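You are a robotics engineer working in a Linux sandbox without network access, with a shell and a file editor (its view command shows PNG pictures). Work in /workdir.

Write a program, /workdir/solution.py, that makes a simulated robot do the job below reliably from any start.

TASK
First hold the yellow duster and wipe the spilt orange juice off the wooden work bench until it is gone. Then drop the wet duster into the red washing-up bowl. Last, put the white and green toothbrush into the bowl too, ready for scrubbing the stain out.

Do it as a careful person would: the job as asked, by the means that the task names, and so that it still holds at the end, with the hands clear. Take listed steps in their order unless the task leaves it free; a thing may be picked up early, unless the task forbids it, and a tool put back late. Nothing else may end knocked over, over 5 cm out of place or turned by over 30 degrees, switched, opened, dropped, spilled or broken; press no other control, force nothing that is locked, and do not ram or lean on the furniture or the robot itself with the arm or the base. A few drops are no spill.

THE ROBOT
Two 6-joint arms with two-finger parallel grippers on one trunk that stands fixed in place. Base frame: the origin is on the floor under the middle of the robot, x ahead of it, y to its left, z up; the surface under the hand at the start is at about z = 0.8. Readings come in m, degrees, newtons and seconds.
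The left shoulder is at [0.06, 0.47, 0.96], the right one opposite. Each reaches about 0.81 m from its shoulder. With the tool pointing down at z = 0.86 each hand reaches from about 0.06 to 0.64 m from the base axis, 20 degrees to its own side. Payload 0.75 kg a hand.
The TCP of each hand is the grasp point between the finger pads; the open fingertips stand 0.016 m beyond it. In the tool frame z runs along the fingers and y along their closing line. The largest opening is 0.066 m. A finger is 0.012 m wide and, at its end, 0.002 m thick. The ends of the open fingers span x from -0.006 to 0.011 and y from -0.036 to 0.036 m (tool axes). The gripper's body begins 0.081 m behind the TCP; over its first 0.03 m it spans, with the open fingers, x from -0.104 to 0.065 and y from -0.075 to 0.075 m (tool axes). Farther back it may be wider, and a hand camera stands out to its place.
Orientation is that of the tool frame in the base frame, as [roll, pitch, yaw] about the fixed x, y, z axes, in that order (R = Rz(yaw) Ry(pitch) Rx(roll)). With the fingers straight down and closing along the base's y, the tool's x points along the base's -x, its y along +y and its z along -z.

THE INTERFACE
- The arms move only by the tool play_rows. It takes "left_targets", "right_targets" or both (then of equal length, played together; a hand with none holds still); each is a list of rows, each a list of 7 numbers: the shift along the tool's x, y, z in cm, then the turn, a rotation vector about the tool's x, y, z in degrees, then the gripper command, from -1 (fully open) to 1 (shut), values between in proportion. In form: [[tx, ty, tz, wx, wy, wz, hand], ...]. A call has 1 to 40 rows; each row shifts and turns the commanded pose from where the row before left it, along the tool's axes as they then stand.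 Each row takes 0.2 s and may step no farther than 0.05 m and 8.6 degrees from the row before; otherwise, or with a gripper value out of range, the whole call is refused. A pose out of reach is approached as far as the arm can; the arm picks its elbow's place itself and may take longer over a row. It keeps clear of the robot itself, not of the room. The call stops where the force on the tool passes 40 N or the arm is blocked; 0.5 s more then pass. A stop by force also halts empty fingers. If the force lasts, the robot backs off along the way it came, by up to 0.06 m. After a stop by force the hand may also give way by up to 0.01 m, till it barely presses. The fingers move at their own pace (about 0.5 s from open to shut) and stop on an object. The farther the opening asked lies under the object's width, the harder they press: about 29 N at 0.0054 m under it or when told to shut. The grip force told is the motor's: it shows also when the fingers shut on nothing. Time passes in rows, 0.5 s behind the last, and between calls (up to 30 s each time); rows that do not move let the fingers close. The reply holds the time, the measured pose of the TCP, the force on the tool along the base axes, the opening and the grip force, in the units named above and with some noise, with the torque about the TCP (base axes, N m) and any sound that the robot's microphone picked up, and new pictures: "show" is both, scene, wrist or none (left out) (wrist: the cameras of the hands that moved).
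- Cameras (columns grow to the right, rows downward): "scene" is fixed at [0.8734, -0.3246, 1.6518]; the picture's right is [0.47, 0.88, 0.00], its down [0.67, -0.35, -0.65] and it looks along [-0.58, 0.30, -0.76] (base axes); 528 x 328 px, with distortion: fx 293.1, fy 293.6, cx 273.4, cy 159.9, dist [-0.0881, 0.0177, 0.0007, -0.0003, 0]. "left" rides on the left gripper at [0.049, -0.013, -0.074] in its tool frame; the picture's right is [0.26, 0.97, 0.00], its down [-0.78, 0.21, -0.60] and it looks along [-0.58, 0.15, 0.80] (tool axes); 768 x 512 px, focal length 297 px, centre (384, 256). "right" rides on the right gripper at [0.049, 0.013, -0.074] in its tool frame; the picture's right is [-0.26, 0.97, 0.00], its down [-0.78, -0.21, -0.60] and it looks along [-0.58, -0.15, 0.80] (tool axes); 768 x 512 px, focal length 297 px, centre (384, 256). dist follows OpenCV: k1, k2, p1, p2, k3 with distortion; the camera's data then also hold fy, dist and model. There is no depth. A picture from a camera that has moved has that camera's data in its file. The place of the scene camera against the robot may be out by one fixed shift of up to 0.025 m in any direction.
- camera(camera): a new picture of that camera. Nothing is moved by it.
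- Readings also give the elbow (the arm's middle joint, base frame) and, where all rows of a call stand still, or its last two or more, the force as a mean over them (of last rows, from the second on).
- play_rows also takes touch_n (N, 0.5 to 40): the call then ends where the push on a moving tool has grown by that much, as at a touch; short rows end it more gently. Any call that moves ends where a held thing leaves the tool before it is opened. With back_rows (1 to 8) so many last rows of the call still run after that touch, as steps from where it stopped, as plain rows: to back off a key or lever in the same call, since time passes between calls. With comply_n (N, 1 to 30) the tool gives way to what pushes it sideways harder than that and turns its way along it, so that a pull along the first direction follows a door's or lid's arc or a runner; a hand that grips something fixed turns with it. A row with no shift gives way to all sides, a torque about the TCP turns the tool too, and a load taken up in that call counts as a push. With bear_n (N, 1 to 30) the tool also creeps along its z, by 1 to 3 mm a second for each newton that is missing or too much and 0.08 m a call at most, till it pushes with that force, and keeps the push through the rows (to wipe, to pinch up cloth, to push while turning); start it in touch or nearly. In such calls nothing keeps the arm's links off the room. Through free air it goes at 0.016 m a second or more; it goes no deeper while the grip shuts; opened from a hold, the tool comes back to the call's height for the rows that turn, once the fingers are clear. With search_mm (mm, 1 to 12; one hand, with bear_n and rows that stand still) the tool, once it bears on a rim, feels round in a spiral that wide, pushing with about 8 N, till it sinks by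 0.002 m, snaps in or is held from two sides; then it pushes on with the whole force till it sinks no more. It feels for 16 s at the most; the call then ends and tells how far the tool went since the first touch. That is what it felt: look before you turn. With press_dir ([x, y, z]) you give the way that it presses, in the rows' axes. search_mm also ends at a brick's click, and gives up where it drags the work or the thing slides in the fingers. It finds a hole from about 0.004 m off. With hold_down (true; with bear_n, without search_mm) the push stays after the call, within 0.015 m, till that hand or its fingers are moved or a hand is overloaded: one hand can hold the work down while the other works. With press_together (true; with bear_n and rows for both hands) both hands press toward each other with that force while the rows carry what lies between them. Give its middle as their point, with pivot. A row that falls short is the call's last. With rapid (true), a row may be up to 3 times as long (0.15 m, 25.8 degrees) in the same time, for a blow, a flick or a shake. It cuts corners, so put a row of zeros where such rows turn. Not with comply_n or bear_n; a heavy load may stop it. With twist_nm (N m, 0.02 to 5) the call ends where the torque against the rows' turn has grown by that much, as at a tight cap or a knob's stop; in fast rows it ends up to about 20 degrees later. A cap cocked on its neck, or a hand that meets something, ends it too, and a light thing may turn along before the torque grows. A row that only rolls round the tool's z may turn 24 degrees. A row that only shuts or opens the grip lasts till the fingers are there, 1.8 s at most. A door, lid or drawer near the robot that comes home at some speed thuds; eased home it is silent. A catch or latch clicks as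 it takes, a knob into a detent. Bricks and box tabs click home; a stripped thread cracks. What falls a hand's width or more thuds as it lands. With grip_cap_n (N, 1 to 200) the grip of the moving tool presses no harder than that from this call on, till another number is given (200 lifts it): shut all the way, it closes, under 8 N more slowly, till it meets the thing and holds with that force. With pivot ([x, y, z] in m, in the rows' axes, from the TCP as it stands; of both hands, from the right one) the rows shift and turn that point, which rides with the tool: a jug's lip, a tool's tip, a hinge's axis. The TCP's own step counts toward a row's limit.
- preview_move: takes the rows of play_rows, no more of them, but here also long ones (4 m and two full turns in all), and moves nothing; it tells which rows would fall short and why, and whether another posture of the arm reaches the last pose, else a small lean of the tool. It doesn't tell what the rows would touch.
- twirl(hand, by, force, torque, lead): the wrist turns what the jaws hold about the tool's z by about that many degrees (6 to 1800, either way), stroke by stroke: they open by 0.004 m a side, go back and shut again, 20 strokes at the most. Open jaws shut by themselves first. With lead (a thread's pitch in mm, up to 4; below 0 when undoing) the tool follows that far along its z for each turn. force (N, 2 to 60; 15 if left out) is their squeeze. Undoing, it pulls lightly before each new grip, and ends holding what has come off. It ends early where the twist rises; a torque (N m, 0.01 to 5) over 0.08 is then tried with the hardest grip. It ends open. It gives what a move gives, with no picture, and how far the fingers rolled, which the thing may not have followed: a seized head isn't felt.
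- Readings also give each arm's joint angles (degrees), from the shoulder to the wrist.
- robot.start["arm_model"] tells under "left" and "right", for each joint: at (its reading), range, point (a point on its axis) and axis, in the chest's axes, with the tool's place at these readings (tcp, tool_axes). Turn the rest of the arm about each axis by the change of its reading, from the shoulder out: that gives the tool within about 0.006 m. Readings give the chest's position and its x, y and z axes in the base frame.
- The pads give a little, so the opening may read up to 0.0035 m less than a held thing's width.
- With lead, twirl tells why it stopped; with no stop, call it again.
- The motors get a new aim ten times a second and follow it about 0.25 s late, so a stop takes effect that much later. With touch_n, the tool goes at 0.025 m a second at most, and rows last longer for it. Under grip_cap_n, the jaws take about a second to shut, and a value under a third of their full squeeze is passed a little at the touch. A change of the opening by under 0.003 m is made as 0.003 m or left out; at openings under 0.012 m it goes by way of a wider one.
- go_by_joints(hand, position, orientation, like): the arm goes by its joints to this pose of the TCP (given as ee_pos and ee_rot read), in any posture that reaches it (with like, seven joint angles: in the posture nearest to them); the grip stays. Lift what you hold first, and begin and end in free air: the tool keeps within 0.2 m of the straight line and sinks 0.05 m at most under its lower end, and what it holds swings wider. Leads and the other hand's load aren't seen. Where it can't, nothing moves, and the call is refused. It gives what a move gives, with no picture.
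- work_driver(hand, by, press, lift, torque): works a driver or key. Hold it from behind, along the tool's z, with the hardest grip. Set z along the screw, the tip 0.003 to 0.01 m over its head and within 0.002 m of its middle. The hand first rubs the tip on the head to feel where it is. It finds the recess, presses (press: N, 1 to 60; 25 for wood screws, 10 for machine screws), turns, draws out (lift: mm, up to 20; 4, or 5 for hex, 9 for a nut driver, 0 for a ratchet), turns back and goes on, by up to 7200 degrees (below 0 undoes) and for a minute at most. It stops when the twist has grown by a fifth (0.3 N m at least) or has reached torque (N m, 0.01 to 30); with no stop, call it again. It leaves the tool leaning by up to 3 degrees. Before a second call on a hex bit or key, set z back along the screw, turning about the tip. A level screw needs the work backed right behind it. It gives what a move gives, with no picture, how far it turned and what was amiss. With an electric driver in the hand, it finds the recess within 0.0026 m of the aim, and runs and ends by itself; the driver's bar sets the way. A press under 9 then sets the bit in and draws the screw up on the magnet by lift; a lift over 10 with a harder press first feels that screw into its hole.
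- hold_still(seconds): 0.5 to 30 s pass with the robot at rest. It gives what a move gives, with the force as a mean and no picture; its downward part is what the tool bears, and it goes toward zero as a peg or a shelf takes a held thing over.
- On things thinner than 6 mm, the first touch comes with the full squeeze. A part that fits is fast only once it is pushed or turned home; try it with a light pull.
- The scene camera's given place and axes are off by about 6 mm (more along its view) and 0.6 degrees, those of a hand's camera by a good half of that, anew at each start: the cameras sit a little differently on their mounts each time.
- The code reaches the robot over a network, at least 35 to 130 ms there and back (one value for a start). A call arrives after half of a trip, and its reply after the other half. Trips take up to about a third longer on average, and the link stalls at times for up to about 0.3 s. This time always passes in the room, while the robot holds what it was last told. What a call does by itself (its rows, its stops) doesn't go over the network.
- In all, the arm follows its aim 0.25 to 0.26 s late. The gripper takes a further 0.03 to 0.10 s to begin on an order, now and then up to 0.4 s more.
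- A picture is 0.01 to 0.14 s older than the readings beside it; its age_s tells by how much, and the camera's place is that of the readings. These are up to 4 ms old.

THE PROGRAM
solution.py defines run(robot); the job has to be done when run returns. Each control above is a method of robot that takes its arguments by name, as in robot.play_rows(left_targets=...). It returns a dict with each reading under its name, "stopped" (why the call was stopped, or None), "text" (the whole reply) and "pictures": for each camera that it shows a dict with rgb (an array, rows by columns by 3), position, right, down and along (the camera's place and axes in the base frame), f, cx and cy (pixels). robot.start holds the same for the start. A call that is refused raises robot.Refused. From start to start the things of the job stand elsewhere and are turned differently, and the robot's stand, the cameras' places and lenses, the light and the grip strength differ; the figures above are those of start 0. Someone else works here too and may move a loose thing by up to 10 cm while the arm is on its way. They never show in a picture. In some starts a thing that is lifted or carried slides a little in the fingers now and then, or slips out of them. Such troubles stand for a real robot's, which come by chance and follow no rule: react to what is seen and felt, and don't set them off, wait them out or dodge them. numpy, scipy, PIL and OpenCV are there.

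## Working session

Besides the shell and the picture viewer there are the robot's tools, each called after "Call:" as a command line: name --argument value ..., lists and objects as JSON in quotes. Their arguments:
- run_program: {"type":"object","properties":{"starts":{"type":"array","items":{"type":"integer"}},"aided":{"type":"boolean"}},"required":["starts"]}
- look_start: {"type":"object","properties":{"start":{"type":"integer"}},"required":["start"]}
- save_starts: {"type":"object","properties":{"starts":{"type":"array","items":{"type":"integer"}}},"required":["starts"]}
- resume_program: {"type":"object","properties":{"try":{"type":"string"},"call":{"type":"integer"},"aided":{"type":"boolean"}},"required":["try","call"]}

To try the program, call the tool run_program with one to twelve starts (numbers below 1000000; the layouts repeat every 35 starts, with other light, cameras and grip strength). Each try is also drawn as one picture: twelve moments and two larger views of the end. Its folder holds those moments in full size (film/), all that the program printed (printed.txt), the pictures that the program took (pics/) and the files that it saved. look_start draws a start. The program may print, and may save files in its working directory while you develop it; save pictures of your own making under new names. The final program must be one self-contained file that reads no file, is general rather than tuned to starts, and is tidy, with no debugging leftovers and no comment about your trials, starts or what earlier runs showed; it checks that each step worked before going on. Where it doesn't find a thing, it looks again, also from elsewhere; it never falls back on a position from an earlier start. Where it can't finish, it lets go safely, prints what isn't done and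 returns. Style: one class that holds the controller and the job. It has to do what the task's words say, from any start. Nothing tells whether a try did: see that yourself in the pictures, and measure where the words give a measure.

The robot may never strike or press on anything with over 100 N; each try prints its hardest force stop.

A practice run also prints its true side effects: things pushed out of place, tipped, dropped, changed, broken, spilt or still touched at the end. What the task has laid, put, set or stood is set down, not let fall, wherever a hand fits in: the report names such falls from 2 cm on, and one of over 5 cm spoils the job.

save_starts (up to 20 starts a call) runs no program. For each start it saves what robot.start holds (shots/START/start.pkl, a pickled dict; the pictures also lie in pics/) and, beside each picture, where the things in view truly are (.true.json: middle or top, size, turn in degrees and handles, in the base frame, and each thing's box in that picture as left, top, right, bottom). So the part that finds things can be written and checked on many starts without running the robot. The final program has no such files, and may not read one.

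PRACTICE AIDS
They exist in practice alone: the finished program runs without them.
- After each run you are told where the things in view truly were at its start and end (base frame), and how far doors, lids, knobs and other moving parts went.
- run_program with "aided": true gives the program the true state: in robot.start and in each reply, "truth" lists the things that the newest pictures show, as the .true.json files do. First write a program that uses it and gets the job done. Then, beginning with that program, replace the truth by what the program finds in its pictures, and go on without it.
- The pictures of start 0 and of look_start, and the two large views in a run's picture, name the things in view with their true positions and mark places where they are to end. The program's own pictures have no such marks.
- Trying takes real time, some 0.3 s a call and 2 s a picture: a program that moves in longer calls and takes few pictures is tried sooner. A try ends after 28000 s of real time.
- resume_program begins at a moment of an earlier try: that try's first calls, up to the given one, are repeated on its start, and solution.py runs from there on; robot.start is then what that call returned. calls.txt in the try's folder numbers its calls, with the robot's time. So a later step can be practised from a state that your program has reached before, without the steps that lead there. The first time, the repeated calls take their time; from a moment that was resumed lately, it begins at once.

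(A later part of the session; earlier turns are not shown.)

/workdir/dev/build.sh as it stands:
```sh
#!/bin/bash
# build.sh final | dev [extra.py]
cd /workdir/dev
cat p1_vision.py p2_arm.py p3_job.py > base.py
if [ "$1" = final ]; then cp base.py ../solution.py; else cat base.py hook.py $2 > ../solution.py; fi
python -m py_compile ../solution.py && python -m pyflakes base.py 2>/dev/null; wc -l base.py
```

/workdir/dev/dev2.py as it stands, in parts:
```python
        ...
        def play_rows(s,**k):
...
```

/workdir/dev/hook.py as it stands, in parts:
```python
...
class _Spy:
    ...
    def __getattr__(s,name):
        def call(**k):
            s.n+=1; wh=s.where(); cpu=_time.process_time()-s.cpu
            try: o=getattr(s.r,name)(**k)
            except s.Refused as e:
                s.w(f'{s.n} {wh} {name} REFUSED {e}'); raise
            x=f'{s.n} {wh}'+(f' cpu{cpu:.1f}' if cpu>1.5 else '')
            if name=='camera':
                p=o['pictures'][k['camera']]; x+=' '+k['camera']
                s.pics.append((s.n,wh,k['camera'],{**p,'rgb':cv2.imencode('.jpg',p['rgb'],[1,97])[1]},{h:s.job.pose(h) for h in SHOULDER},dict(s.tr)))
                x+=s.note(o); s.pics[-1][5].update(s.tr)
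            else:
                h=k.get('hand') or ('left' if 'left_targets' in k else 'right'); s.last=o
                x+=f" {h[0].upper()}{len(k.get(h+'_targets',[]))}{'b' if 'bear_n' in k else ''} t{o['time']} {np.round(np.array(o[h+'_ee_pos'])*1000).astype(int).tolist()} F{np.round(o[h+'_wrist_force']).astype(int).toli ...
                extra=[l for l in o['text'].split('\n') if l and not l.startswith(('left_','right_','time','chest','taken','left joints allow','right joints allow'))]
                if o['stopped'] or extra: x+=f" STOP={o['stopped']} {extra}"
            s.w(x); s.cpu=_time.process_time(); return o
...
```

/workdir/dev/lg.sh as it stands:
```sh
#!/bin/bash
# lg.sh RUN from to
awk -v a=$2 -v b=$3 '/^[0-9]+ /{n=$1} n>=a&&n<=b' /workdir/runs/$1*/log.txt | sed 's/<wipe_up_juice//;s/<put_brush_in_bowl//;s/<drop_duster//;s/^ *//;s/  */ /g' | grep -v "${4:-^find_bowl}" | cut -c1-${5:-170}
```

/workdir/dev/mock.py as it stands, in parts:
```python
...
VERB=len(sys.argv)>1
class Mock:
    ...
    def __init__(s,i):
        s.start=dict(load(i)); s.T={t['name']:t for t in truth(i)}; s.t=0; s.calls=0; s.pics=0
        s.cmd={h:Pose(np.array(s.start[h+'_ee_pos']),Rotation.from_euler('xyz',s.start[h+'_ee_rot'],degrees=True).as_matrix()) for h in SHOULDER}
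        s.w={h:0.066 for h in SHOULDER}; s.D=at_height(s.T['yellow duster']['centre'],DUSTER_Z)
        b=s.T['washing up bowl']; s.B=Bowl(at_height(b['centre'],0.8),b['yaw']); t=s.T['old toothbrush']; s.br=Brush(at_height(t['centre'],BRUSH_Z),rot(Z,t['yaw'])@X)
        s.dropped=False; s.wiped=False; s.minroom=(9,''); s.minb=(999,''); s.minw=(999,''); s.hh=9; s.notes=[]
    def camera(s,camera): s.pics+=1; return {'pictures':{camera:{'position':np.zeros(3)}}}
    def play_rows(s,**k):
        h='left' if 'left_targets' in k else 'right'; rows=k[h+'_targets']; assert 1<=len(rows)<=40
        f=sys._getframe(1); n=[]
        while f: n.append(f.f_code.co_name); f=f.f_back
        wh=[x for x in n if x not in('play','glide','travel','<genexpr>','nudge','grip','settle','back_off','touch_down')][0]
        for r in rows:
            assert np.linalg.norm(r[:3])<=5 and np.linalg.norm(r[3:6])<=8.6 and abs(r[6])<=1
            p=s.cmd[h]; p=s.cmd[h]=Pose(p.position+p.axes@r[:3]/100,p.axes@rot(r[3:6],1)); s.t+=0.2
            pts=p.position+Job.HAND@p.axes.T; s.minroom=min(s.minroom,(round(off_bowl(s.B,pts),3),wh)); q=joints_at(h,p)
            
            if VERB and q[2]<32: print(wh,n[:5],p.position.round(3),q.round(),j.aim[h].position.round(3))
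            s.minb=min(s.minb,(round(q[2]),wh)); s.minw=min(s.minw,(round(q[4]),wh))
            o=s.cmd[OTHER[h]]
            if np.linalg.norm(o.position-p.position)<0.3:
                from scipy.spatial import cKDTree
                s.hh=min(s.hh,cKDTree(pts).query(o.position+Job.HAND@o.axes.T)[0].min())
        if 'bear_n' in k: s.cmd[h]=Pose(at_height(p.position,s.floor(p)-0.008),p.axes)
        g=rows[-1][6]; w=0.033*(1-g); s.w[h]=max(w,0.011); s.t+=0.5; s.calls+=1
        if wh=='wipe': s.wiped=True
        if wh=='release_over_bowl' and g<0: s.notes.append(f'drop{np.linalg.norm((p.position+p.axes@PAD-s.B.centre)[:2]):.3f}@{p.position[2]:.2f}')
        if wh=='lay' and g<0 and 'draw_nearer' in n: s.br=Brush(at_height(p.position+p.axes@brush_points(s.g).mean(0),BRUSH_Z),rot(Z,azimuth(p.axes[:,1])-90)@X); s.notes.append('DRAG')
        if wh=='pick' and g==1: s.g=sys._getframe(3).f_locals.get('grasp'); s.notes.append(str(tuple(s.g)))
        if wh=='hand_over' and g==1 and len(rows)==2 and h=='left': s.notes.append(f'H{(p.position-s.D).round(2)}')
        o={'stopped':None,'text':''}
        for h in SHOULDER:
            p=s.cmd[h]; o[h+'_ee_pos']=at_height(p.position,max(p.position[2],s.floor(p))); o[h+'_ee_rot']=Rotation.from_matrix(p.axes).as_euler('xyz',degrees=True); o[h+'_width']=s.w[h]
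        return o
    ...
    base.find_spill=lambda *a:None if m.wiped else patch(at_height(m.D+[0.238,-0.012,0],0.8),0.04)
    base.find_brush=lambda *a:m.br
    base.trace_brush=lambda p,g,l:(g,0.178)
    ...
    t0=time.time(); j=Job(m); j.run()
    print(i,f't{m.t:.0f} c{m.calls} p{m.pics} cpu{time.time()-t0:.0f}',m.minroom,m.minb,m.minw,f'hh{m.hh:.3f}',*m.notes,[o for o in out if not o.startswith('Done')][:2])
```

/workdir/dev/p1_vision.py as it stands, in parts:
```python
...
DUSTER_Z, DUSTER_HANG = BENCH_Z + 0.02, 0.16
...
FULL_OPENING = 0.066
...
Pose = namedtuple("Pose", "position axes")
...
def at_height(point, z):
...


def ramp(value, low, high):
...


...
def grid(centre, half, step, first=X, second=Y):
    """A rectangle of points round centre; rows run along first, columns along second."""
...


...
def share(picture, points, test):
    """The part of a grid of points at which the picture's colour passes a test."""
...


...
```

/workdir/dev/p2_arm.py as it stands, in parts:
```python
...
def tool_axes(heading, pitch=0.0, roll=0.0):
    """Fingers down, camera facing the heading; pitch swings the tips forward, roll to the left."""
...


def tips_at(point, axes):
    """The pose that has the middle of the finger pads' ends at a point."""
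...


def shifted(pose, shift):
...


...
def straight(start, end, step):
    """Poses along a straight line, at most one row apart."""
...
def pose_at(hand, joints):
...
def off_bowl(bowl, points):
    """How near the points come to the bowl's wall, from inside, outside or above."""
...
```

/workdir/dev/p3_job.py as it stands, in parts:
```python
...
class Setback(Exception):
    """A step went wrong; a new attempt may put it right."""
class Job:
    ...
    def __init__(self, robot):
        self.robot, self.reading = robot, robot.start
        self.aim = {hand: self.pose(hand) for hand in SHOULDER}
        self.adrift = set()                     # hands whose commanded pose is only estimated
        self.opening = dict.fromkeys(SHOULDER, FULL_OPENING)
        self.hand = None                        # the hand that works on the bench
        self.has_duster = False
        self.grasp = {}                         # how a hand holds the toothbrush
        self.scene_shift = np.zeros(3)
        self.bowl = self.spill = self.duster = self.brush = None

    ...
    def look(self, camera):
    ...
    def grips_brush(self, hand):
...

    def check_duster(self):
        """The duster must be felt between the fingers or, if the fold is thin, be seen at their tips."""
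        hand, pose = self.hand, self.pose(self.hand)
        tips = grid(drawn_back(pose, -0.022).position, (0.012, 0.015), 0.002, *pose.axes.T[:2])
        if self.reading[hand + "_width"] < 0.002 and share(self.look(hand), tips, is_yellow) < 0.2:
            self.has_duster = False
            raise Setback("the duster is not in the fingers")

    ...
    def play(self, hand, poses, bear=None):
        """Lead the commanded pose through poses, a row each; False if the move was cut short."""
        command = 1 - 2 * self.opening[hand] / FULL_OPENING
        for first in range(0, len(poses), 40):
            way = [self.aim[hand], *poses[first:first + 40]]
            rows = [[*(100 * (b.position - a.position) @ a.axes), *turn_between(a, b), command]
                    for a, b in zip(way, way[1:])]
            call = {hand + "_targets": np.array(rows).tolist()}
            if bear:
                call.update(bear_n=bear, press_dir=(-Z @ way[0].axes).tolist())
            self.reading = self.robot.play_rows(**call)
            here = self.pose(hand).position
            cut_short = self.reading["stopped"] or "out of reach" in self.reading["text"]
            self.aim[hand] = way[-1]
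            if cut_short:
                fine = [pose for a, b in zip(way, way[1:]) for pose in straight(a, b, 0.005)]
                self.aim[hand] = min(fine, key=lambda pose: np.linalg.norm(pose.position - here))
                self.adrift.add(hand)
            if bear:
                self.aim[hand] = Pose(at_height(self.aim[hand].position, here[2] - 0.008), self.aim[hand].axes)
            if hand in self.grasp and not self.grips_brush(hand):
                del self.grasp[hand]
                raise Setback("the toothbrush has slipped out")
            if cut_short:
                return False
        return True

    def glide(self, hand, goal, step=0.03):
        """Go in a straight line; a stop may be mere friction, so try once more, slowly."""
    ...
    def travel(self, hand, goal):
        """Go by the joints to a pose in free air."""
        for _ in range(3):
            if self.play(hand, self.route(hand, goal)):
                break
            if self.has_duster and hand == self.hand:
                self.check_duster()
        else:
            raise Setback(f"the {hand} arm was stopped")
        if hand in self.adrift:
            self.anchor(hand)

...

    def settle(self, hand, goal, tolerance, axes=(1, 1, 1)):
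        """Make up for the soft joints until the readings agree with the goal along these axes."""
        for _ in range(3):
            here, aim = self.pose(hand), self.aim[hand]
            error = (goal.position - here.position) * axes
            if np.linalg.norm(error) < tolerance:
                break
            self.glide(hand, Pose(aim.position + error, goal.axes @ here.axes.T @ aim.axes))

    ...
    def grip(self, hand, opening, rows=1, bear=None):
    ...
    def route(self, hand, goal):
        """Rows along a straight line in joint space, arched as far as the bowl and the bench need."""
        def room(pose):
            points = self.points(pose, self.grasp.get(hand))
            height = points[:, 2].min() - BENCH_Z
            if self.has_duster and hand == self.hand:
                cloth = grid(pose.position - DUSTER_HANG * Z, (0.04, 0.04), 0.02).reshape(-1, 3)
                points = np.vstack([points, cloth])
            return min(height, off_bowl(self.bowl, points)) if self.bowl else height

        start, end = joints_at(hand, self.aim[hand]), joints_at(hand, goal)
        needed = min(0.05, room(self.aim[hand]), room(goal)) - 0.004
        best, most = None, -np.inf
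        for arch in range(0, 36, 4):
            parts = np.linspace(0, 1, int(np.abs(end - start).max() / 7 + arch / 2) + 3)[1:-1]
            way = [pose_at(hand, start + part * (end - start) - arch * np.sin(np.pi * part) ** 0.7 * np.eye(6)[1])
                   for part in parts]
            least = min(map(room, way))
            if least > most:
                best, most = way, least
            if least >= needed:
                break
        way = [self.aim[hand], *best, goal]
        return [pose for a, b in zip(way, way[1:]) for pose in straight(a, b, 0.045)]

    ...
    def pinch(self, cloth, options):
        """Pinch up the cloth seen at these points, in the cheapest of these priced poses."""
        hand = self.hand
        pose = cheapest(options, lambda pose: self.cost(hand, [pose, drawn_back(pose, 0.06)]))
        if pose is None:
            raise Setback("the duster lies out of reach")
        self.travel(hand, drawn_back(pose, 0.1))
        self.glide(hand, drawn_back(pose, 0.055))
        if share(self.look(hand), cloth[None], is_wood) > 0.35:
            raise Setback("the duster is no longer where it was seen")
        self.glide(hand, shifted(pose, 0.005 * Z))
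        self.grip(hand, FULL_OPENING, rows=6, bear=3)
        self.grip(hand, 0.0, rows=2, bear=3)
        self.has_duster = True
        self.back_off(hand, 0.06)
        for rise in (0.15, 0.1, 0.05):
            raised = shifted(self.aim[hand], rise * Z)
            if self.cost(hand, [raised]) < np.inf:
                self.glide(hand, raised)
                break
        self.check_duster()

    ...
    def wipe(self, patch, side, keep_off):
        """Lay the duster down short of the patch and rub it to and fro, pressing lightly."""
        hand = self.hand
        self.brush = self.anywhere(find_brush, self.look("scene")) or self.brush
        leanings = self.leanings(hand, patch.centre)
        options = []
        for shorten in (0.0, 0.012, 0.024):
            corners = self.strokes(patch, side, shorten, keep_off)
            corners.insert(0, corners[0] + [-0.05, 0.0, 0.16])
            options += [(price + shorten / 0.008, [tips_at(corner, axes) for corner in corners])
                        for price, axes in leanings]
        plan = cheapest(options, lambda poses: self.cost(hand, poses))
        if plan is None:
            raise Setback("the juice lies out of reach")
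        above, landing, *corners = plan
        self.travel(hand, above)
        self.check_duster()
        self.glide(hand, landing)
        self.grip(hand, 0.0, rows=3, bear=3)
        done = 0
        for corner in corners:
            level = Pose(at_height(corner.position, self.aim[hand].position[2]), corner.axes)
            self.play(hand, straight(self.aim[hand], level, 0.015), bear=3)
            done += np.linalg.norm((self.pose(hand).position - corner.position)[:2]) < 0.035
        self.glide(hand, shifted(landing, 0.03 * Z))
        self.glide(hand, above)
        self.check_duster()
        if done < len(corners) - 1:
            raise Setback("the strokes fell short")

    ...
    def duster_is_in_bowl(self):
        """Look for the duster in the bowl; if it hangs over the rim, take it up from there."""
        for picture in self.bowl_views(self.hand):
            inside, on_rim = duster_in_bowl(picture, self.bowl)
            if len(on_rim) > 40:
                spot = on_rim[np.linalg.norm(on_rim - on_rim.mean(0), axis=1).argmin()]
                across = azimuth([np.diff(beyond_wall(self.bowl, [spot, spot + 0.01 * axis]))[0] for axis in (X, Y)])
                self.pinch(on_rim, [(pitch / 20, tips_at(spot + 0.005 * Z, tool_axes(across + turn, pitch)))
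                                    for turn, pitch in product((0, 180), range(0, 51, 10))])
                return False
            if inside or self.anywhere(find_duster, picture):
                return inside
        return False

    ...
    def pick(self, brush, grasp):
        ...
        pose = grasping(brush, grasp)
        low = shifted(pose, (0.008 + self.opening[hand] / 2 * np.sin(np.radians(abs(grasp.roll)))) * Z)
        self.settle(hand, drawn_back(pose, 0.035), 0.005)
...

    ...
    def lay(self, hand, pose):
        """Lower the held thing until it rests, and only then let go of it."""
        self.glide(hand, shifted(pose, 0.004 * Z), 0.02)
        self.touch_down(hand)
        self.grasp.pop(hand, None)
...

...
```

View /workdir/runs/009_start45/film.png

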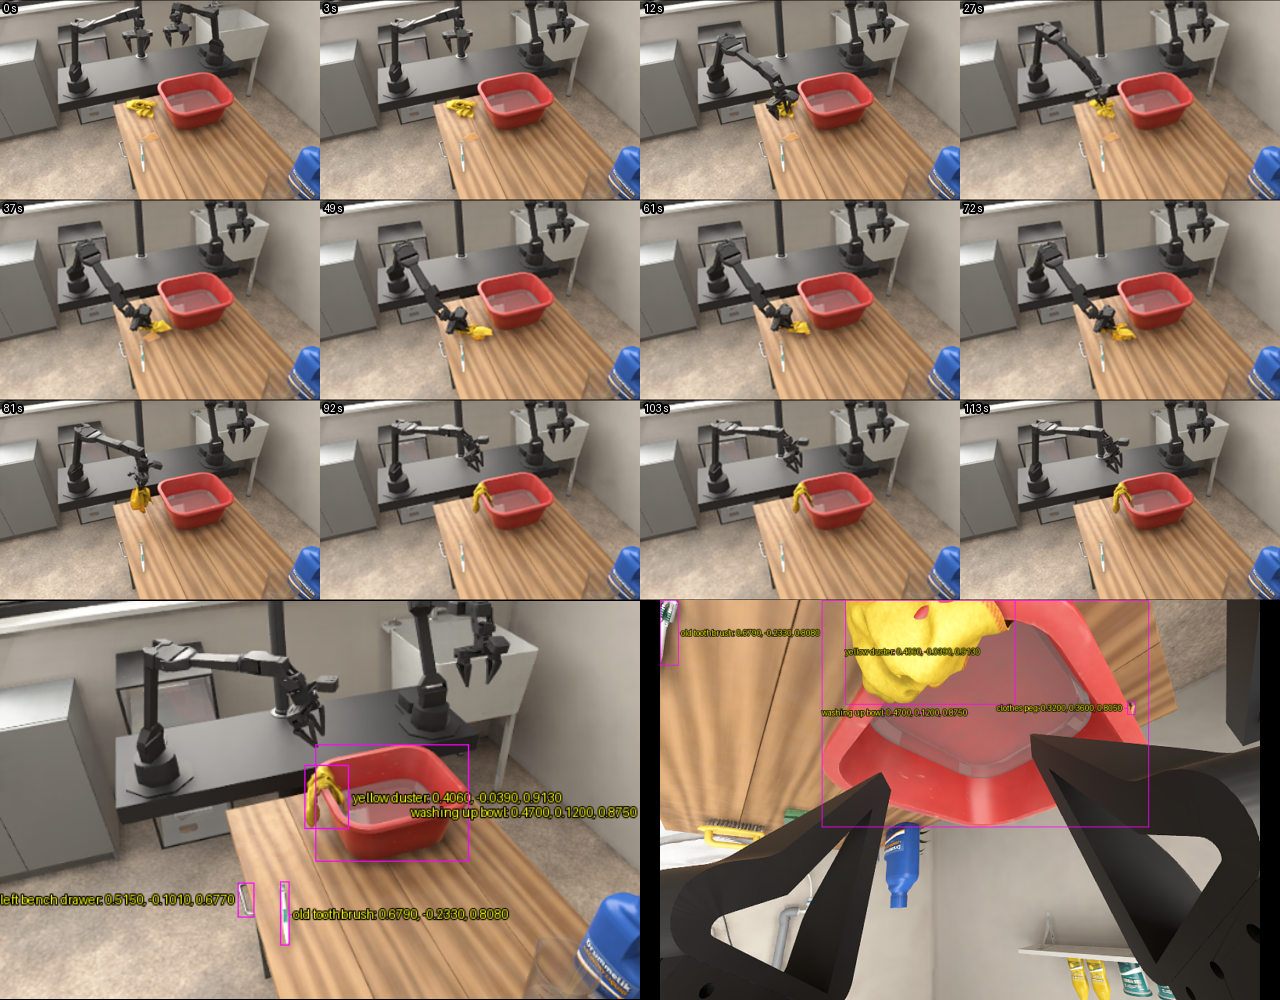

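```bash
cd /workdir/dev; grep -h "STOP" ../runs/009*/log.txt | grep -v "STOP=slip" | cut -c1-700; n=$(grep "STOP" ../runs/009_start42/log.txt | grep -v slip | head -1 | cut -d' ' -f1); ./lg.sh 009_start42 $((n-4)) $((n+6)) cheapest 150; grep -h -B1 anchor ../runs/009*/log.txt | cut -c1-130
```

```text
48 glide<pinch<take_duster R2 t66.5 [511,-118,826] F[1,2,2] w65.8 q[34,42,74,15,49,-11] STOP=stopped in row 2 (right hand): the force on the tool passed its limit at 40 N (the readings are from after the stop); the commanded pose is now the measured one ['stops so far: 1, the hardest at 40 N', 'stopped in row 2 (right hand): the force on the tool passed its limit at 40 N (the readings are from after the stop); the commanded pose is now the measured one']
49 glide<pinch<take_duster R1 t67.3 [512,-117,825] F[-18,-13,4] w66.0 q[34,42,73,15,49,-11] STOP=None ['stops so far: 1, the hardest at 40 N']
50 grip<pinch<take_duster R6b t69.1 [513,-116,826] F[-14,-10,8] w65.8 q[34,42,73,15,49,-11] STOP=None ['stops so far: 1, the hardest at 40 N']
51 grip<pinch<take_duster R2b t71.9 [516,-112,822] F[-5,-2,9] w3.6 q[34,43,73,16,47,-12] STOP=None ['stops so far: 1, the hardest at 40 N']
52 glide<back_off<pinch R3 t73.1 [505,-134,850] F[19,13,-6] w3.4 q[33,38,76,15,52,-12] STOP=None ['stops so far: 1, the hardest at 40 N']
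53 glide<pinch<take_duster R6 t74.9 [508,-133,991] F[-1,0,-9] w3.4 q[33,32,58,12,76,-6] STOP=None ['stops so far: 1, the hardest at 40 N']
55 travel<wipe<wipe_up_juice cpu1.6 R8 t78.8 [420,-112,960] F[16,10,-2] w3.4 q[35,15,98,39,44,-34] STOP=None ['stops so far: 1, the hardest at 40 N']
56 anchor<travel<wipe R0 t79.6 [415,-110,957] F[14,10,-2] w3.4 q[35,15,99,40,44,-35] STOP=None ['stops so far: 1, the hardest at 40 N']
57 glide<wipe<wipe_up_juice R6 t81.5 [458,-105,824] F[-15,-9,17] w3.4 q[32,34,97,61,34,-63] STOP=None ['stops so far: 1, the hardest at 40 N']
58 grip<wipe<wipe_up_juice R3b t82.7 [459,-105,824] F[-7,-2,8] w3.4 q[32,34,97,60,34,-62] STOP=None ['stops so far: 1, the hardest at 40 N']
59 wipe<wipe_up_juice<_dev R7b t84.7 [560,-103,825] F[-22,-9,9] w3.4 q[27,49,68,46,46,-48] STOP=None ['stops so far: 1, the hardest at 40 N']
60 wipe<wipe_up_juice<_dev R8b t86.8 [476,-92,824] F[19,6,9] w3.4 q[33,37,93,59,32,-60] STOP=None ['stops so far: 1, the hardest at 40 N']
61 wipe<wipe_up_juice<_dev R8b t89.0 [560,-67,825] F[-22,-10,9] w3.4 q[30,53,60,43,47,-42] STOP=None ['stops so far: 1, the hardest at 40 N']
62 wipe<wipe_up_juice<_dev R7b t91.0 [476,-75,824] F[18,8,9] w3.4 q[35,38,90,57,32,-56] STOP=None ['stops so far: 1, the hardest at 40 N']
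63 wipe<wipe_up_juice<_dev R8b t93.3 [559,-101,824] F[-20,-8,9] w3.4 q[27,49,68,46,46,-48] STOP=None ['stops so far: 1, the hardest at 40 N']
64 wipe<wipe_up_juice<_dev R8b t95.5 [473,-129,823] F[19,6,10] w3.4 q[29,34,99,63,34,-67] STOP=None ['stops so far: 1, the hardest at 40 N']
65 wipe<wipe_up_juice<_dev R8b t97.7 [560,-138,824] F[-21,-7,9] w3.4 q[23,46,74,49,47,-54] STOP=None ['stops so far: 1, the hardest at 40 N']
66 wipe<wipe_up_juice<_dev R7b t99.7 [474,-145,823] F[18,5,10] w3.4 q[27,33,100,64,34,-70] STOP=None ['stops so far: 1, the hardest at 40 N']
67 glide<wipe<wipe_up_juice R2 t100.7 [457,-112,833] F[-9,-6,-1] w3.4 q[32,33,97,56,35,-57] STOP=None ['stops so far: 1, the hardest at 40 N']
68 glide<wipe<wipe_up_juice R5 t102.3 [413,-109,953] F[6,3,-7] w3.4 q[36,15,99,40,44,-35] STOP=None ['stops so far: 1, the hardest at 40 N']
70 travel<wipe<wipe_up_juice cpu1.9 R2 t105.3 [413,-109,954] F[6,3,-7] w3.4 q[36,15,99,40,44,-35] STOP=None ['stops so far: 1, the hardest at 40 N']
71 glide<wipe<wipe_up_juice R6 t107.1 [458,-106,824] F[-15,-9,17] w3.4 q[32,34,97,61,34,-63] STOP=None ['stops so far: 1, the hardest at 40 N']
72 grip<wipe<wipe_up_juice R3b t108.3 [459,-106,825] F[-9,-4,8] w3.4 q[32,34,97,60,34,-62] STOP=None ['stops so far: 1, the hardest at 40 N']
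73 wipe<wipe_up_juice<_dev R7b t110.3 [560,-103,826] F[-21,-8,8] w3.4 q[27,49,68,46,46,-48] STOP=None ['stops so far: 1, the hardest at 40 N']
74 wipe<wipe_up_juice<_dev R8b t112.5 [474,-129,823] F[18,7,9] w3.4 q[29,34,98,63,34,-67] STOP=None ['stops so far: 1, the hardest at 40 N']
75 wipe<wipe_up_juice<_dev R8b t114.7 [560,-139,824] F[-20,-7,9] w3.4 q[23,46,74,49,47,-54] STOP=None ['stops so far: 1, the hardest at 40 N']
76 wipe<wipe_up_juice<_dev R7b t116.7 [474,-146,823] F[18,4,9] w3.4 q[27,33,100,64,34,-70] STOP=None ['stops so far: 1, the hardest at 40 N']
77 wipe<wipe_up_juice<_dev R8b t118.9 [561,-105,824] F[-20,-9,8] w3.4 q[26,49,68,46,46,-48] STOP=None ['stops so far: 1, the hardest at 40 N']
78 wipe<wipe_up_juice<_dev R8b t121.1 [476,-91,824] F[19,5,10] w3.4 q[33,37,93,59,32,-59] STOP=None ['stops so far: 1, the hardest at 40 N']
79 wipe<wipe_up_juice<_dev R8b t123.3 [561,-67,824] F[-21,-11,8] w3.4 q[30,53,60,43,47,-42] STOP=None ['stops so far: 1, the hardest at 40 N']
80 wipe<wipe_up_juice<_dev R7b t125.3 [475,-74,823] F[18,7,9] w3.4 q[35,38,90,57,32,-56] STOP=None ['stops so far: 1, the hardest at 40 N']
81 glide<wipe<wipe_up_juice R2 t126.3 [458,-107,825] F[14,9,-6] w3.4 q[32,34,96,56,35,-57] STOP=None ['stops so far: 1, the hardest at 40 N']
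82 glide<wipe<wipe_up_juice R5 t127.9 [412,-111,950] F[4,2,-8] w3.4 q[35,15,100,40,43,-36] STOP=None ['stops so far: 1, the hardest at 40 N']
83 travel<juice_left<wipe_up_juice R10 t130.5 [328,-102,983] F[-12,-16,-5] w3.4 q[54,20,77,0,84,-36] STOP=None ['stops so far: 1, the hardest at 40 N']
86 travel<release_over_bowl<drop_duster R28 t137.1 [407,136,998] F[-12,-23,-3] w3.4 q[60,41,55,-1,31,1] STOP=None ['stops so far: 1, the hardest at 40 N']
87 grip<release_over_bowl<drop_duster R3 t138.3 [407,137,998] F[-12,-22,-3] w3.4 q[60,41,55,-1,31,1] STOP=None ['stops so far: 1, the hardest at 40 N']
89 grip<release_over_bowl<drop_duster R4 t141.5 [408,138,998] F[7,12,4] w66.0 q[60,41,55,-1,31,1] STOP=None ['stops so far: 1, the hardest at 40 N']
90 travel<view<bowl_views R6 t143.4 [325,-6,1056] F[12,18,4] w66.0 q[60,16,74,0,62,0] STOP=None ['stops so far: 1, the hardest at 40 N']
94 travel<view<confirm R12 t148.4 [454,-248,956] F[1,1,6] w66.0 q[29,20,83,0,77,0] STOP=None ['stops so far: 1, the hardest at 40 N']
96 travel<pick<take_brush R6 t150.6 [446,-231,886] F[15,10,-3] w66.0 q[35,19,100,-9,51,34] STOP=None ['stops so far: 1, the hardest at 40 N']
98 glide<pick<take_brush R2 t151.7 [458,-229,858] F[2,1,6] w43.9 q[34,22,100,-10,45,34] STOP=None ['stops so far: 1, the hardest at 40 N']
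100 glide<settle<pick R1 t152.7 [464,-234,850] F[2,3,6] w43.9 q[33,23,101,-10,42,35] STOP=None ['stops so far: 1, the hardest at 40 N']
101 glide<nudge<pick R3 t153.8 [469,-236,822] F[-7,-3,5] w43.9 q[33,27,101,-11,39,35] STOP=None ['stops so far: 1, the hardest at 40 N']
102 glide<settle<pick R1 t154.7 [471,-235,819] F[-13,-7,4] w43.9 q[33,28,100,-11,39,35] STOP=None ['stops so far: 1, the hardest at 40 N']
103 touch_down<pick<take_brush R5b t156.3 [472,-233,818] F[-16,-11,11] w43.4 q[33,28,100,-11,39,35] STOP=None ['stops so far: 1, the hardest at 40 N']
104 glide<nudge<touch_down R1 t157.1 [472,-233,818] F[-16,-10,16] w43.4 q[33,28,100,-11,39,35] STOP=None ['stops so far: 1, the hardest at 40 N']
106 grip<pick<take_brush R2 t158.4 [473,-226,818] F[-13,-4,8] w10.9 q[33,28,100,-11,38,36] STOP=None ['stops so far: 1, the hardest at 40 N']
107 glide<back_off<take_brush R4 t159.8 [447,-238,892] F[7,3,-8] w12.0 q[34,17,101,-9,51,34] STOP=None ['stops so far: 1, the hardest at 40 N']
108 travel<hand_over<put_brush_in_bowl R12 t163.2 [388,-125,1010] F[-1,0,-9] w10.9 q[26,16,98,65,69,-21] STOP=None ['stops so far: 1, the hardest at 40 N']
109 travel<hand_over<put_brush_in_bowl L26 t169.0 [413,11,1073] F[-12,11,-3] w66.0 q[42,15,88,57,36,-151] STOP=None ['stops so far: 1, the hardest at 40 N']
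110 glide<hand_over<put_brush_in_bowl L3 t170.3 [423,-38,1034] F[-12,12,-1] w66.0 q[46,25,81,62,33,-154] STOP=None ['stops so far: 1, the hardest at 40 N']
111 glide<nudge<hand_over L5 t171.9 [433,-87,1007] F[-13,16,0] w66.0 q[48,35,69,59,31,-148] STOP=None ['stops so far: 1, the hardest at 40 N']
112 grip<hand_over<put_brush_in_bowl L2 t173.4 [435,-87,1000] F[-3,6,0] w12.0 q[48,36,69,58,31,-149] STOP=None ['stops so far: 1, the hardest at 40 N']
113 grip<hand_over<put_brush_in_bowl R2 t174.8 [391,-125,1021] F[5,2,-2] w66.0 q[25,15,98,66,70,-22] STOP=None ['stops so far: 1, the hardest at 40 N']
114 glide<back_off<hand_over R4 t176.2 [408,-208,1063] F[0,1,-9] w66.0 q[13,11,95,62,83,-20] STOP=None ['stops so far: 1, the hardest at 40 N']
115 travel<park<hand_over R10 t178.8 [300,-465,1114] F[12,1,7] w66.0 q[1,-27,106,0,92,1] STOP=None ['stops so far: 1, the hardest at 40 N']
117 grip<regroup<_dev L1 t184.1 [440,-23,1019] F[5,-6,-4] w65.8 q[43,29,71,46,45,-134] STOP=None ['stops so far: 1, the hardest at 40 N']
118 travel<park<regroup L24 t189.5 [304,473,1113] F[10,-1,7] w65.8 q[-2,-27,106,1,92,-2] STOP=None ['stops so far: 1, the hardest at 40 N']
119 anchor<travel<park L0 t190.3 [302,470,1106] F[9,2,9] w65.8 q[0,-27,108,0,91,0] STOP=None ['stops so far: 1, the hardest at 40 N']
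120 grip<regroup<_dev R1 t191.1 [298,-467,1114] F[7,1,2] w66.0 q[1,-28,107,0,92,1] STOP=None ['stops so far: 1, the hardest at 40 N']
123 travel<view<confirm R14 t196.3 [401,-127,961] F[-16,-16,-5] w66.0 q[45,27,70,0,84,0] STOP=None ['stops so far: 1, the hardest at 40 N']
125 travel<pick<take_brush R10 t199.5 [371,-111,886] F[12,14,-3] w66.0 q[53,17,105,-17,37,57] STOP=None ['stops so far: 1, the hardest at 40 N']
127 glide<pick<take_brush R2 t200.7 [385,-108,856] F[-10,-11,3] w43.9 q[52,22,105,-20,31,60] STOP=None ['stops so far: 1, the hardest at 40 N']
129 glide<settle<pick R1 t201.6 [393,-102,847] F[-10,-11,4] w43.9 q[52,24,104,-20,28,61] STOP=None ['stops so far: 1, the hardest at 40 N']
130 glide<nudge<pick R3 t202.8 [409,-94,829] F[-10,-10,4] w43.9 q[51,28,100,-20,28,60] STOP=None ['stops so far: 1, the hardest at 40 N']
131 touch_down<pick<take_brush R5b t204.4 [411,-92,823] F[-7,-5,11] w44.2 q[51,29,100,-22,26,62] STOP=None ['stops so far: 1, the hardest at 40 N']
132 glide<nudge<touch_down R1 t205.2 [411,-92,823] F[-8,-6,15] w44.5 q[51,29,100,-22,26,62] STOP=None ['stops so far: 1, the hardest at 40 N']
134 grip<pick<take_brush R1 t206.3 [413,-93,821] F[-9,-9,13] w26.3 q[50,30,100,-22,26,62] STOP=None ['stops so far: 1, the hardest at 40 N']
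135 touch_down<pick<take_brush R5b t207.9 [413,-93,821] F[-8,-9,7] w26.0 q[50,30,100,-22,26,61] STOP=None ['stops so far: 1, the hardest at 40 N']
136 glide<nudge<touch_down R1 t208.7 [413,-93,821] F[-6,-7,11] w26.0 q[50,30,100,-22,26,61] STOP=None ['stops so far: 1, the hardest at 40 N']
137 grip<pick<take_brush R2 t209.9 [414,-92,820] F[-2,-3,9] w10.9 q[50,30,100,-22,26,62] STOP=None ['stops so far: 1, the hardest at 40 N']
138 glide<back_off<take_brush R4 t211.3 [377,-116,893] F[11,12,-6] w10.9 q[52,16,106,-18,35,58] STOP=None ['stops so far: 1, the hardest at 40 N']
139 travel<hand_over<put_brush_in_bowl R15 t215.5 [388,-125,1015] F[4,2,-8] w10.9 q[27,10,107,71,58,-26] STOP=None ['stops so far: 1, the hardest at 40 N']
140 travel<hand_over<put_brush_in_bowl L26 t221.4 [413,10,1064] F[-10,12,-1] w65.8 q[43,15,88,57,36,-151] STOP=None ['stops so far: 1, the hardest at 40 N']
141 glide<hand_over<put_brush_in_bowl L3 t222.6 [422,-37,1024] F[-11,12,0] w65.8 q[46,25,81,62,33,-153] STOP=None ['stops so far: 1, the hardest at 40 N']
142 glide<settle<hand_over L1 t223.4 [426,-42,1035] F[-13,13,-2] w65.8 q[46,26,80,63,33,-154] STOP=None ['stops so far: 1, the hardest at 40 N']
143 glide<nudge<hand_over L5 t225.0 [435,-86,1009] F[-12,16,-1] w65.8 q[48,35,69,60,32,-149] STOP=None ['stops so far: 1, the hardest at 40 N']
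144 grip<hand_over<put_brush_in_bowl L2 t226.4 [436,-87,1004] F[-3,4,2] w13.0 q[48,35,68,59,32,-150] STOP=None ['stops so far: 1, the hardest at 40 N']
145 grip<hand_over<put_brush_in_bowl R2 t227.8 [388,-126,1023] F[4,1,-2] w65.8 q[27,9,107,71,58,-26] STOP=None ['stops so far: 1, the hardest at 40 N']
146 glide<back_off<hand_over R4 t229.2 [392,-213,1067] F[11,4,-2] w65.8 q[13,1,108,66,72,-25] STOP=None ['stops so far: 1, the hardest at 40 N']
147 travel<park<hand_over R11 t232.0 [298,-469,1114] F[2,1,-9] w65.8 q[0,-27,106,0,93,0] STOP=None ['stops so far: 1, the hardest at 40 N']
148 travel<put_brush_in_bowl<_dev L13 t235.7 [438,225,971] F[17,-8,0] w8.8 q[26,21,80,15,82,-96] STOP=None ['stops so far: 1, the hardest at 40 N']
150 glide<lay<put_brush_in_bowl L9 t238.2 [417,193,827] F[4,-2,6] w8.8 q[31,30,94,18,57,-99] STOP=None ['stops so far: 1, the hardest at 40 N']
151 touch_down<lay<put_brush_in_bowl L5b t239.8 [418,192,824] F[1,0,10] w8.8 q[31,30,95,18,56,-99] STOP=None ['stops so far: 1, the hardest at 40 N']
152 glide<nudge<touch_down L1 t240.6 [418,192,824] F[4,1,13] w8.8 q[31,30,95,18,56,-99] STOP=None ['stops so far: 1, the hardest at 40 N']
153 grip<lay<put_brush_in_bowl L2 t241.8 [418,191,824] F[0,2,13] w38.0 q[31,30,95,18,56,-99] STOP=None ['stops so far: 1, the hardest at 40 N']
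154 glide<back_off<put_brush_in_bowl L6 t243.6 [435,231,972] F[-2,0,-8] w39.8 q[26,20,81,15,83,-96] STOP=None ['stops so far: 1, the hardest at 40 N']
155 grip<put_brush_in_bowl<_dev L1 t244.6 [435,232,975] F[-1,-1,-7] w65.8 q[26,20,80,15,84,-96] STOP=None ['stops so far: 1, the hardest at 40 N']
157 grip<regroup<_dev L1 t245.7 [436,232,976] F[0,-1,-6] w65.8 q[26,20,80,15,84,-96] STOP=None ['stops so far: 1, the hardest at 40 N']
158 travel<park<regroup L15 t249.3 [305,469,1115] F[9,-1,7] w65.8 q[0,-27,106,0,92,0] STOP=None ['stops so far: 1, the hardest at 40 N']
159 grip<regroup<_dev R1 t250.1 [298,-470,1117] F[4,0,0] w65.8 q[0,-28,106,0,93,0] STOP=None ['stops so far: 1, the hardest at 40 N']
108 travel<hand_over<put_brush_in_bowl R30 t176.7 [343,-124,1068] F[-2,-2,-1] w0.0 q[32,1,102,54,62,-111] STOP=stopped in row 8 (right hand): the held thing left the tool; the commanded pose is now the measured one ['heard: thud', 'stopped in row 8 (right hand): the held thing left the tool; the commanded pose is now the measured one']
44 view<confirm<locate right
find_duster -> Patch([ 0.511 -0.089],128cm2)
45 travel<pinch<take_duster R4 t63.9 [498,-143,908] F[4,2,7] w66.0 q[32,31,77,14,57,-12]
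46 glide<pinch<take_duster R2 t64.9 [502,-135,860] F[-16,-11,2] w66.0 q[33,36,77,15,52,-13]
47 pinch<take_duster right
share -> 0.157
48 glide<pinch<take_duster R2 t66.5 [511,-118,826] F[1,2,2] w65.8 q[34,42,74,15,49,-11] STOP=stopped in row 2 (right hand): the force on the tool pass
49 glide<pinch<take_duster R1 t67.3 [512,-117,825] F[-18,-13,4] w66.0 q[34,42,73,15,49,-11] STOP=None ['stops so far: 1, the hardest at 40 N']
50 grip<pinch<take_duster R6b t69.1 [513,-116,826] F[-14,-10,8] w65.8 q[34,42,73,15,49,-11] STOP=None ['stops so far: 1, the hardest at 40 N']
51 grip<pinch<take_duster R2b t71.9 [516,-112,822] F[-5,-2,9] w3.6 q[34,43,73,16,47,-12] STOP=None ['stops so far: 1, the hardest at 40 N']
52 glide<back_off<pinch R3 t73.1 [505,-134,850] F[19,13,-6] w3.4 q[33,38,76,15,52,-12] STOP=None ['stops so far: 1, the hardest at 40 N']
53 glide<pinch<take_duster R6 t74.9 [508,-133,991] F[-1,0,-9] w3.4 q[33,32,58,12,76,-6] STOP=None ['stops so far: 1, the hardest at 40 N']
54 wipe<_dev scene duster=[0.522,-0.117,0.926],None
find_brush -> Brush([ 0.504 -0.225 0.806],5)
30 travel<view<confirm R3 t33.6 [337,-186,963] F[-11,-12,-4] w65.7 q[45,9,97,1,72,-1]
31 anchor<travel<view R0 t34.4 [334,-185,960] F[0,-2,3] w65.7 q[46,10,97,0,73,0]
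--
43 travel<wipe<wipe_up_juice R6 t50.5 [425,-155,991] F[2,2,7] w2.0 q[35,12,92,18,57,-19]
44 anchor<travel<wipe R0 t51.3 [426,-154,974] F[2,2,7] w2.0 q[35,13,94,18,54,-20]
--
42 travel<view<confirm R7 t61.3 [473,-187,948] F[-16,-11,-3] w66.0 q[34,22,82,2,64,-7]
43 anchor<travel<view R0 t62.2 [461,-138,940] F[-15,-13,-4] w66.0 q[40,27,76,0,66,0]
--
55 travel<wipe<wipe_up_juice cpu1.6 R8 t78.8 [420,-112,960] F[16,10,-2] w3.4 q[35,15,98,39,44,-34] STOP=None ['stops so far: 1, th
56 anchor<travel<wipe R0 t79.6 [415,-110,957] F[14,10,-2] w3.4 q[35,15,99,40,44,-35] STOP=None ['stops so far: 1, the hardest at 4
--
118 travel<park<regroup L24 t189.5 [304,473,1113] F[10,-1,7] w65.8 q[-2,-27,106,1,92,-2] STOP=None ['stops so far: 1, the hardest 
119 anchor<travel<park L0 t190.3 [302,470,1106] F[9,2,9] w65.8 q[0,-27,108,0,91,0] STOP=None ['stops so far: 1, the hardest at 40 
--
61 travel<view<bowl_views R8 t92.0 [368,-38,1080] F[2,0,5] w65.7 q[54,13,75,0,60,0]
62 anchor<travel<view R0 t92.8 [365,-42,1074] F[0,-1,2] w65.7 q[54,13,75,0,62,0]
--
59 travel<view<bowl_views R6 t93.7 [289,-40,1094] F[5,8,6] w65.7 q[62,9,76,0,71,0]
60 anchor<travel<view R0 t94.5 [286,-44,1090] F[-8,-15,-9] w65.7 q[62,9,76,0,72,0]
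--
87 travel<park<regroup L19 t145.3 [327,469,1097] F[12,-1,5] w65.7 q[-2,-24,107,3,86,-5]
88 anchor<travel<park L0 t146.2 [305,470,1105] F[12,0,6] w65.7 q[0,-27,108,0,90,0]
--
114 travel<view<confirm R18 t185.9 [484,-210,950] F[-17,-10,-5] w65.7 q[31,26,74,1,75,0]
115 anchor<travel<view R0 t186.8 [487,-209,948] F[2,3,6] w65.7 q[31,26,74,0,74,0]
```

```bash
cd /workdir/dev; grep -rh "out of reach" ../runs/*/printed.txt ../runs/*/log.txt 2>/dev/null | grep -v Setback | cut -c1-300 | head -3; sed -i "s/'taken','left joints allow'/'taken','stops so far','left joints allow'/; s/if o\['stopped'\] or extra: x+=.*/if o['stopped'] or extra: x+=f\" STOP={o['stopped']} {[e for e in extra if e!=o['stopped']]}\"/" hook.py; cat > dev3.py <<'E'

def _dev(job,spy):
    def P(rows):
        o=spy.play_rows(right_targets=rows); print(o['right_ee_pos'],o['right_ee_rot'],o['stopped'],[l for l in o['text'].split('\n') if 'reach' in l or 'command' in l])
    P([[0,0,-4,0,0,0,-1]]*8)
    P([[0,0,0,0,0,0,-1]]*2)
    P([[0,0,4,0,0,0,-1]]*2)
    P([[0,0,4,0,0,0,-1]]*2)
E
./build.sh dev dev3.py
```

```text
      ['right hand out of reach, approached as far as the arm can: row 6 (row 6: joint 2 at its end (1 is at the shoulder); short by 0.001 m and 0.0 degrees)', "right joints allow a turn about the tool's z of: [140.0, -200.0]"]
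      ['right hand out of reach, approached as far as the arm can: row 6 (row 6: the arm is stretched; short by 0.021 m and 0.0 degrees)', "right joints allow a turn about the tool's z of: [130.0, -210.0]"]
1135 base.py
```

Call:
run_program --starts '[0]' --aided true

```text
start 0: the program ran to its end; ended at 4 s after 4 calls; force stops 0; side effects: none; picture: runs/010_start0/film.png
truly, at the start (base frame, m): yellow duster middle [0.291, -0.143, 0.814], its own corners [[0.394, -0.111, 0.802], [0.368, -0.18, 0.81], [0.176, -0.209, 0.788], [0.276, -0.047, 0.801]], 32% lying open; washing up bowl middle [0.36, 0.116, 0.875], turned -177.0 degrees; old toothbrush middle [0.536, -0.24, 0.808], turned -11.0 degrees; clothes peg middle [0.27, 0.36, 0.805], turned -111.0 degrees; clothes peg middle [0.34, 0.356, 0.805], turned -103.0 degrees
truly, at the end (base frame, m): yellow duster middle [0.291, -0.143, 0.814], its own corners [[0.394, -0.111, 0.802], [0.368, -0.18, 0.81], [0.176, -0.209, 0.788], [0.276, -0.047, 0.801]], 32% lying open; washing up bowl middle [0.36, 0.116, 0.875], turned -177.0 degrees; old toothbrush middle [0.536, -0.24, 0.808], turned -11.0 degrees; left bench drawer middle [0.465, -0.101, 0.677], slid to 0.0 (shut 0.0, open 0.32); clothes peg middle [0.27, 0.36, 0.805], turned -111.0 degrees; clothes peg middle [0.34, 0.356, 0.805], turned -103.0 degrees
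truly, parts that move: left bench drawer slides from 0 (shut) to 320 (open) mm: 0 at the start, 0 to 0 on the way, 0 at the end
[1 t1.0] [0.2558, -0.1367, 1.2047] [180.0, 0.2, 180.0] None ['right hand out of reach, approached as far as the arm can: row 2 (row 2: joint 5 at its end (1 is at the shoulder); short by 0.015 m and 0.0 degrees)']
[2 t2.0] [0.2559, -0.1366, 1.2052] [180.0, 0.1, 180.0] None []
[3 t3.0] [0.2602, -0.1303, 1.1147] [-178.6, -0.7, 179.9] None []
[4 t4.0] [0.2592, -0.1323, 1.0339] [-178.7, -0.7, 179.9] None []
```

```bash
cd /workdir/dev; python - <<'E'
def sub(f,a,b):
    s=open(f).read(); assert s.count(a)==1,(f,a,s.count(a)); open(f,'w').write(s.replace(a,b))
V,A,J='p1_vision.py','p2_arm.py','p3_job.py'
sub(J,"        self.adrift = set()                     # hands whose commanded pose is only estimated\n","")
s=open(J).read()
a=s.index("            here = self.pose(hand).position\n            cut_short"); b=s.index("            if hand in self.grasp and not self.grips_brush(hand):")
s=s[:a]+'''            cut_short = self.reading["stopped"] or "out of reach" in self.reading["text"]
            here, aim = self.pose(hand), way[-1]
            if cut_short:
                aim = here
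            elif bear:
                aim = Pose(at_height(aim.position, here.position[2] - 0.008), aim.axes)
            self.aim[hand] = aim
'''+s[b:]
a=s.index("        for _ in range(3):\n            if self.play(hand, self.route"); b=s.index("    def settle(")
s=s[:a]+'''        for _ in range(3):
            if self.play(hand, self.route(hand, goal)):
                return
            if self.has_duster and hand == self.hand:
                self.check_duster()
        raise Setback(f"the {hand} arm was stopped")

'''+s[b:]
open(J,'w').write(s)
sub(J,'''        self.glide(hand, shifted(pose, 0.005 * Z))
        self.grip(hand, FULL_OPENING, rows=6, bear=3)
''','''        self.glide(hand, shifted(pose, 0.015 * Z), 0.012)
        self.grip(hand, FULL_OPENING, rows=10, bear=3)
''')
sub(J,"tips_at(spot + 0.005 * Z, tool_axes(across + turn, pitch))","tips_at(spot + 0.018 * Z, tool_axes(across + turn, pitch))")
sub(J,'''        self.glide(hand, landing)
        self.grip(hand, 0.0, rows=3, bear=3)
''','''        self.glide(hand, shifted(landing, 0.012 * Z), 0.02)
        self.grip(hand, 0.0, rows=7, bear=3)
''')
sub(J,'''            self.play(hand, straight(self.aim[hand], level, 0.015), bear=3)
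''','''            if not self.play(hand, straight(self.aim[hand], level, 0.015), bear=3) and not self.feels_cloth():
                break
''')
sub(J,'''    def check_duster(self):
        """The duster must be felt between the fingers or, if the fold is thin, be seen at their tips."""
        hand, pose = self.hand, self.pose(self.hand)
''','''    def feels_cloth(self):
        return self.reading[self.hand + "_width"] > 0.0015

    def check_duster(self):
        """The duster must be felt between the fingers or, if the fold is thin, be seen at their tips."""
        pose = self.pose(self.hand)
''')
sub(J,'''if self.reading[hand + "_width"] < 0.002 and share(self.look(hand), tips, is_yellow) < 0.2:''','''if not self.feels_cloth() and share(self.look(self.hand), tips, is_yellow) < 0.2:''')
sub(J,"        self.glide(hand, shifted(pose, 0.004 * Z), 0.02)\n","        self.glide(hand, shifted(pose, 0.016 * Z), 0.015)\n")
sub(J,"(0.008 + self.opening[hand]","(0.011 + self.opening[hand]")
sub(J,'''            way = [pose_at(hand, start + part * (end - start) - arch * np.sin(np.pi * part) ** 0.7 * np.eye(6)[1])
                   for part in parts]
''','''            lifts = arch * ramp(np.minimum(parts, 1 - parts), 0.0, 0.15)
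            way = [pose_at(hand, start + part * (end - start) - lift * np.eye(6)[1]) for part, lift in zip(parts, lifts)]
''')
sub(J,"for arch in range(0, 36, 4):","for arch in range(0, 36, 3):")
E
python - <<'E'
s=open('/workdir/dev/mock.py').read()
s=s.replace("            if VERB and q[2]<32","            s.top[wh]=max(s.top.get(wh,0),p.position[2])\n            if wh=='release_over_bowl': s.cl=min(s.cl,off_bowl(s.B,grid(p.position-DUSTER_HANG*Z,(0.04,0.04),0.02).reshape(-1,3)))\n            if 0 and q[2]<32").replace("s.notes=[]","s.notes=[]; s.top={}; s.cl=9")
s=s.replace("print(i,f't{m.t:.0f} c{m.calls} p{m.pics} cpu{time.time()-t0:.0f}',m.minroom,m.minb,m.minw,f'hh{m.hh:.3f}',*m.notes,","print(i,f't{m.t:.0f} cpu{time.time()-t0:.0f}',f'{m.minroom[0]}{m.minroom[1][:5]} b{m.minb[0]} w{m.minw[0]} hh{m.hh:.3f} cl{m.cl:.3f}',*[f'{m.top.get(k,0):.2f}' for k in ('release_over_bowl','hand_over','put_brush_in_bowl')],")
s=s.replace("base.find_brush=","base.free_end=lambda *a:None\n    base.find_brush=")
open('/workdir/dev/mock.py','w').write(s)
E
./build.sh dev dev2.py; (OMP_NUM_THREADS=1 python mock.py $(seq 0 17) > a.txt & OMP_NUM_THREADS=1 python mock.py $(seq 18 34) > b.txt; wait); cat a.txt b.txt
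```

```text
1123 base.py
0 t131 cpu3 0.03lay b43 w26 hh0.028 cl0.054 1.22 1.11 1.07 []
1 t132 cpu3 0.03lay b45 w20 hh0.029 cl0.042 1.24 1.11 1.09 []
2 t131 cpu4 0.026lay b43 w23 hh0.029 cl0.048 1.30 1.11 1.04 []
3 t126 cpu4 0.023put_b b33 w12 hh0.029 cl0.021 1.19 1.11 1.06 []
4 t129 cpu4 0.026lay b41 w26 hh0.029 cl0.047 1.29 1.11 1.04 []
5 t128 cpu3 0.02lay b30 w24 hh0.029 cl0.037 1.21 1.11 1.04 []
6 t154 cpu4 0.029lay b34 w15 hh0.028 cl0.030 1.21 1.11 1.09 []
7 t130 cpu4 0.026lay b40 w23 hh0.028 cl0.048 1.30 1.11 1.04 []
8 t132 cpu3 0.03lay b34 w23 hh0.028 cl0.044 1.23 1.11 1.07 []
9 t123 cpu4 0.026lay b33 w12 hh0.029 cl0.040 1.21 1.11 1.05 []
10 t131 cpu4 0.026lay b43 w24 hh0.029 cl0.048 1.29 1.11 1.05 []
11 t149 cpu4 0.026lay b31 w24 hh0.029 cl0.048 1.29 1.11 1.05 []
12 t130 cpu3 0.026lay b34 w26 hh0.029 cl0.047 1.29 1.11 1.04 []
13 t129 cpu3 0.026lay b20 w20 hh0.028 cl0.041 1.21 1.11 1.04 []
14 t132 cpu3 0.03lay b43 w26 hh0.028 cl0.056 1.22 1.11 1.07 []
15 t128 cpu3 0.031lay b21 w23 hh0.028 cl0.031 1.23 1.11 1.05 []
16 t131 cpu4 0.026lay b40 w23 hh0.029 cl0.048 1.30 1.11 1.04 []
17 t131 cpu4 0.026lay b44 w26 hh0.029 cl0.047 1.29 1.11 1.04 []
18 t131 cpu3 0.03lay b44 w23 hh0.029 cl0.045 1.24 1.11 1.07 []
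19 t125 cpu3 0.026lay b30 w21 hh0.028 cl0.041 1.21 1.11 1.04 []
20 t129 cpu3 0.022put_b b50 w27 hh0.028 cl0.046 1.22 1.11 1.06 []
21 t129 cpu4 0.026lay b40 w23 hh0.028 cl0.048 1.30 1.11 1.04 []
22 t131 cpu3 0.021lay b39 w21 hh0.029 cl0.035 1.23 1.11 1.06 []
23 t129 cpu4 0.026lay b43 w23 hh0.028 cl0.048 1.30 1.11 1.04 []
24 t130 cpu3 0.023put_b b41 w19 hh0.028 cl0.043 1.21 1.11 1.06 []
25 t120 cpu3 0.033lay b45 w28 hh9.000 cl0.039 1.25 0.00 1.23 []
26 t128 cpu3 0.03lay b49 w23 hh0.029 cl0.043 1.23 1.11 1.05 []
27 t130 cpu3 0.026lay b41 w23 hh0.028 cl0.048 1.30 1.11 1.04 []
28 t133 cpu3 0.029lay b30 w24 hh0.028 cl0.043 1.21 1.11 1.05 []
29 t130 cpu3 0.023put_b b29 w25 hh0.028 cl0.060 1.23 1.11 1.04 []
30 t130 cpu4 0.026lay b43 w23 hh0.029 cl0.048 1.30 1.11 1.04 []
31 t130 cpu3 0.026lay b49 w23 hh0.029 cl0.047 1.27 1.11 1.06 []
32 t136 cpu3 0.023put_b b43 w23 hh0.029 cl0.047 1.23 1.11 1.04 []
33 t129 cpu4 0.026lay b30 w23 hh0.029 cl0.048 1.30 1.11 1.04 []
34 t130 cpu4 0.026lay b31 w23 hh0.029 cl0.048 1.30 1.11 1.04 []
```

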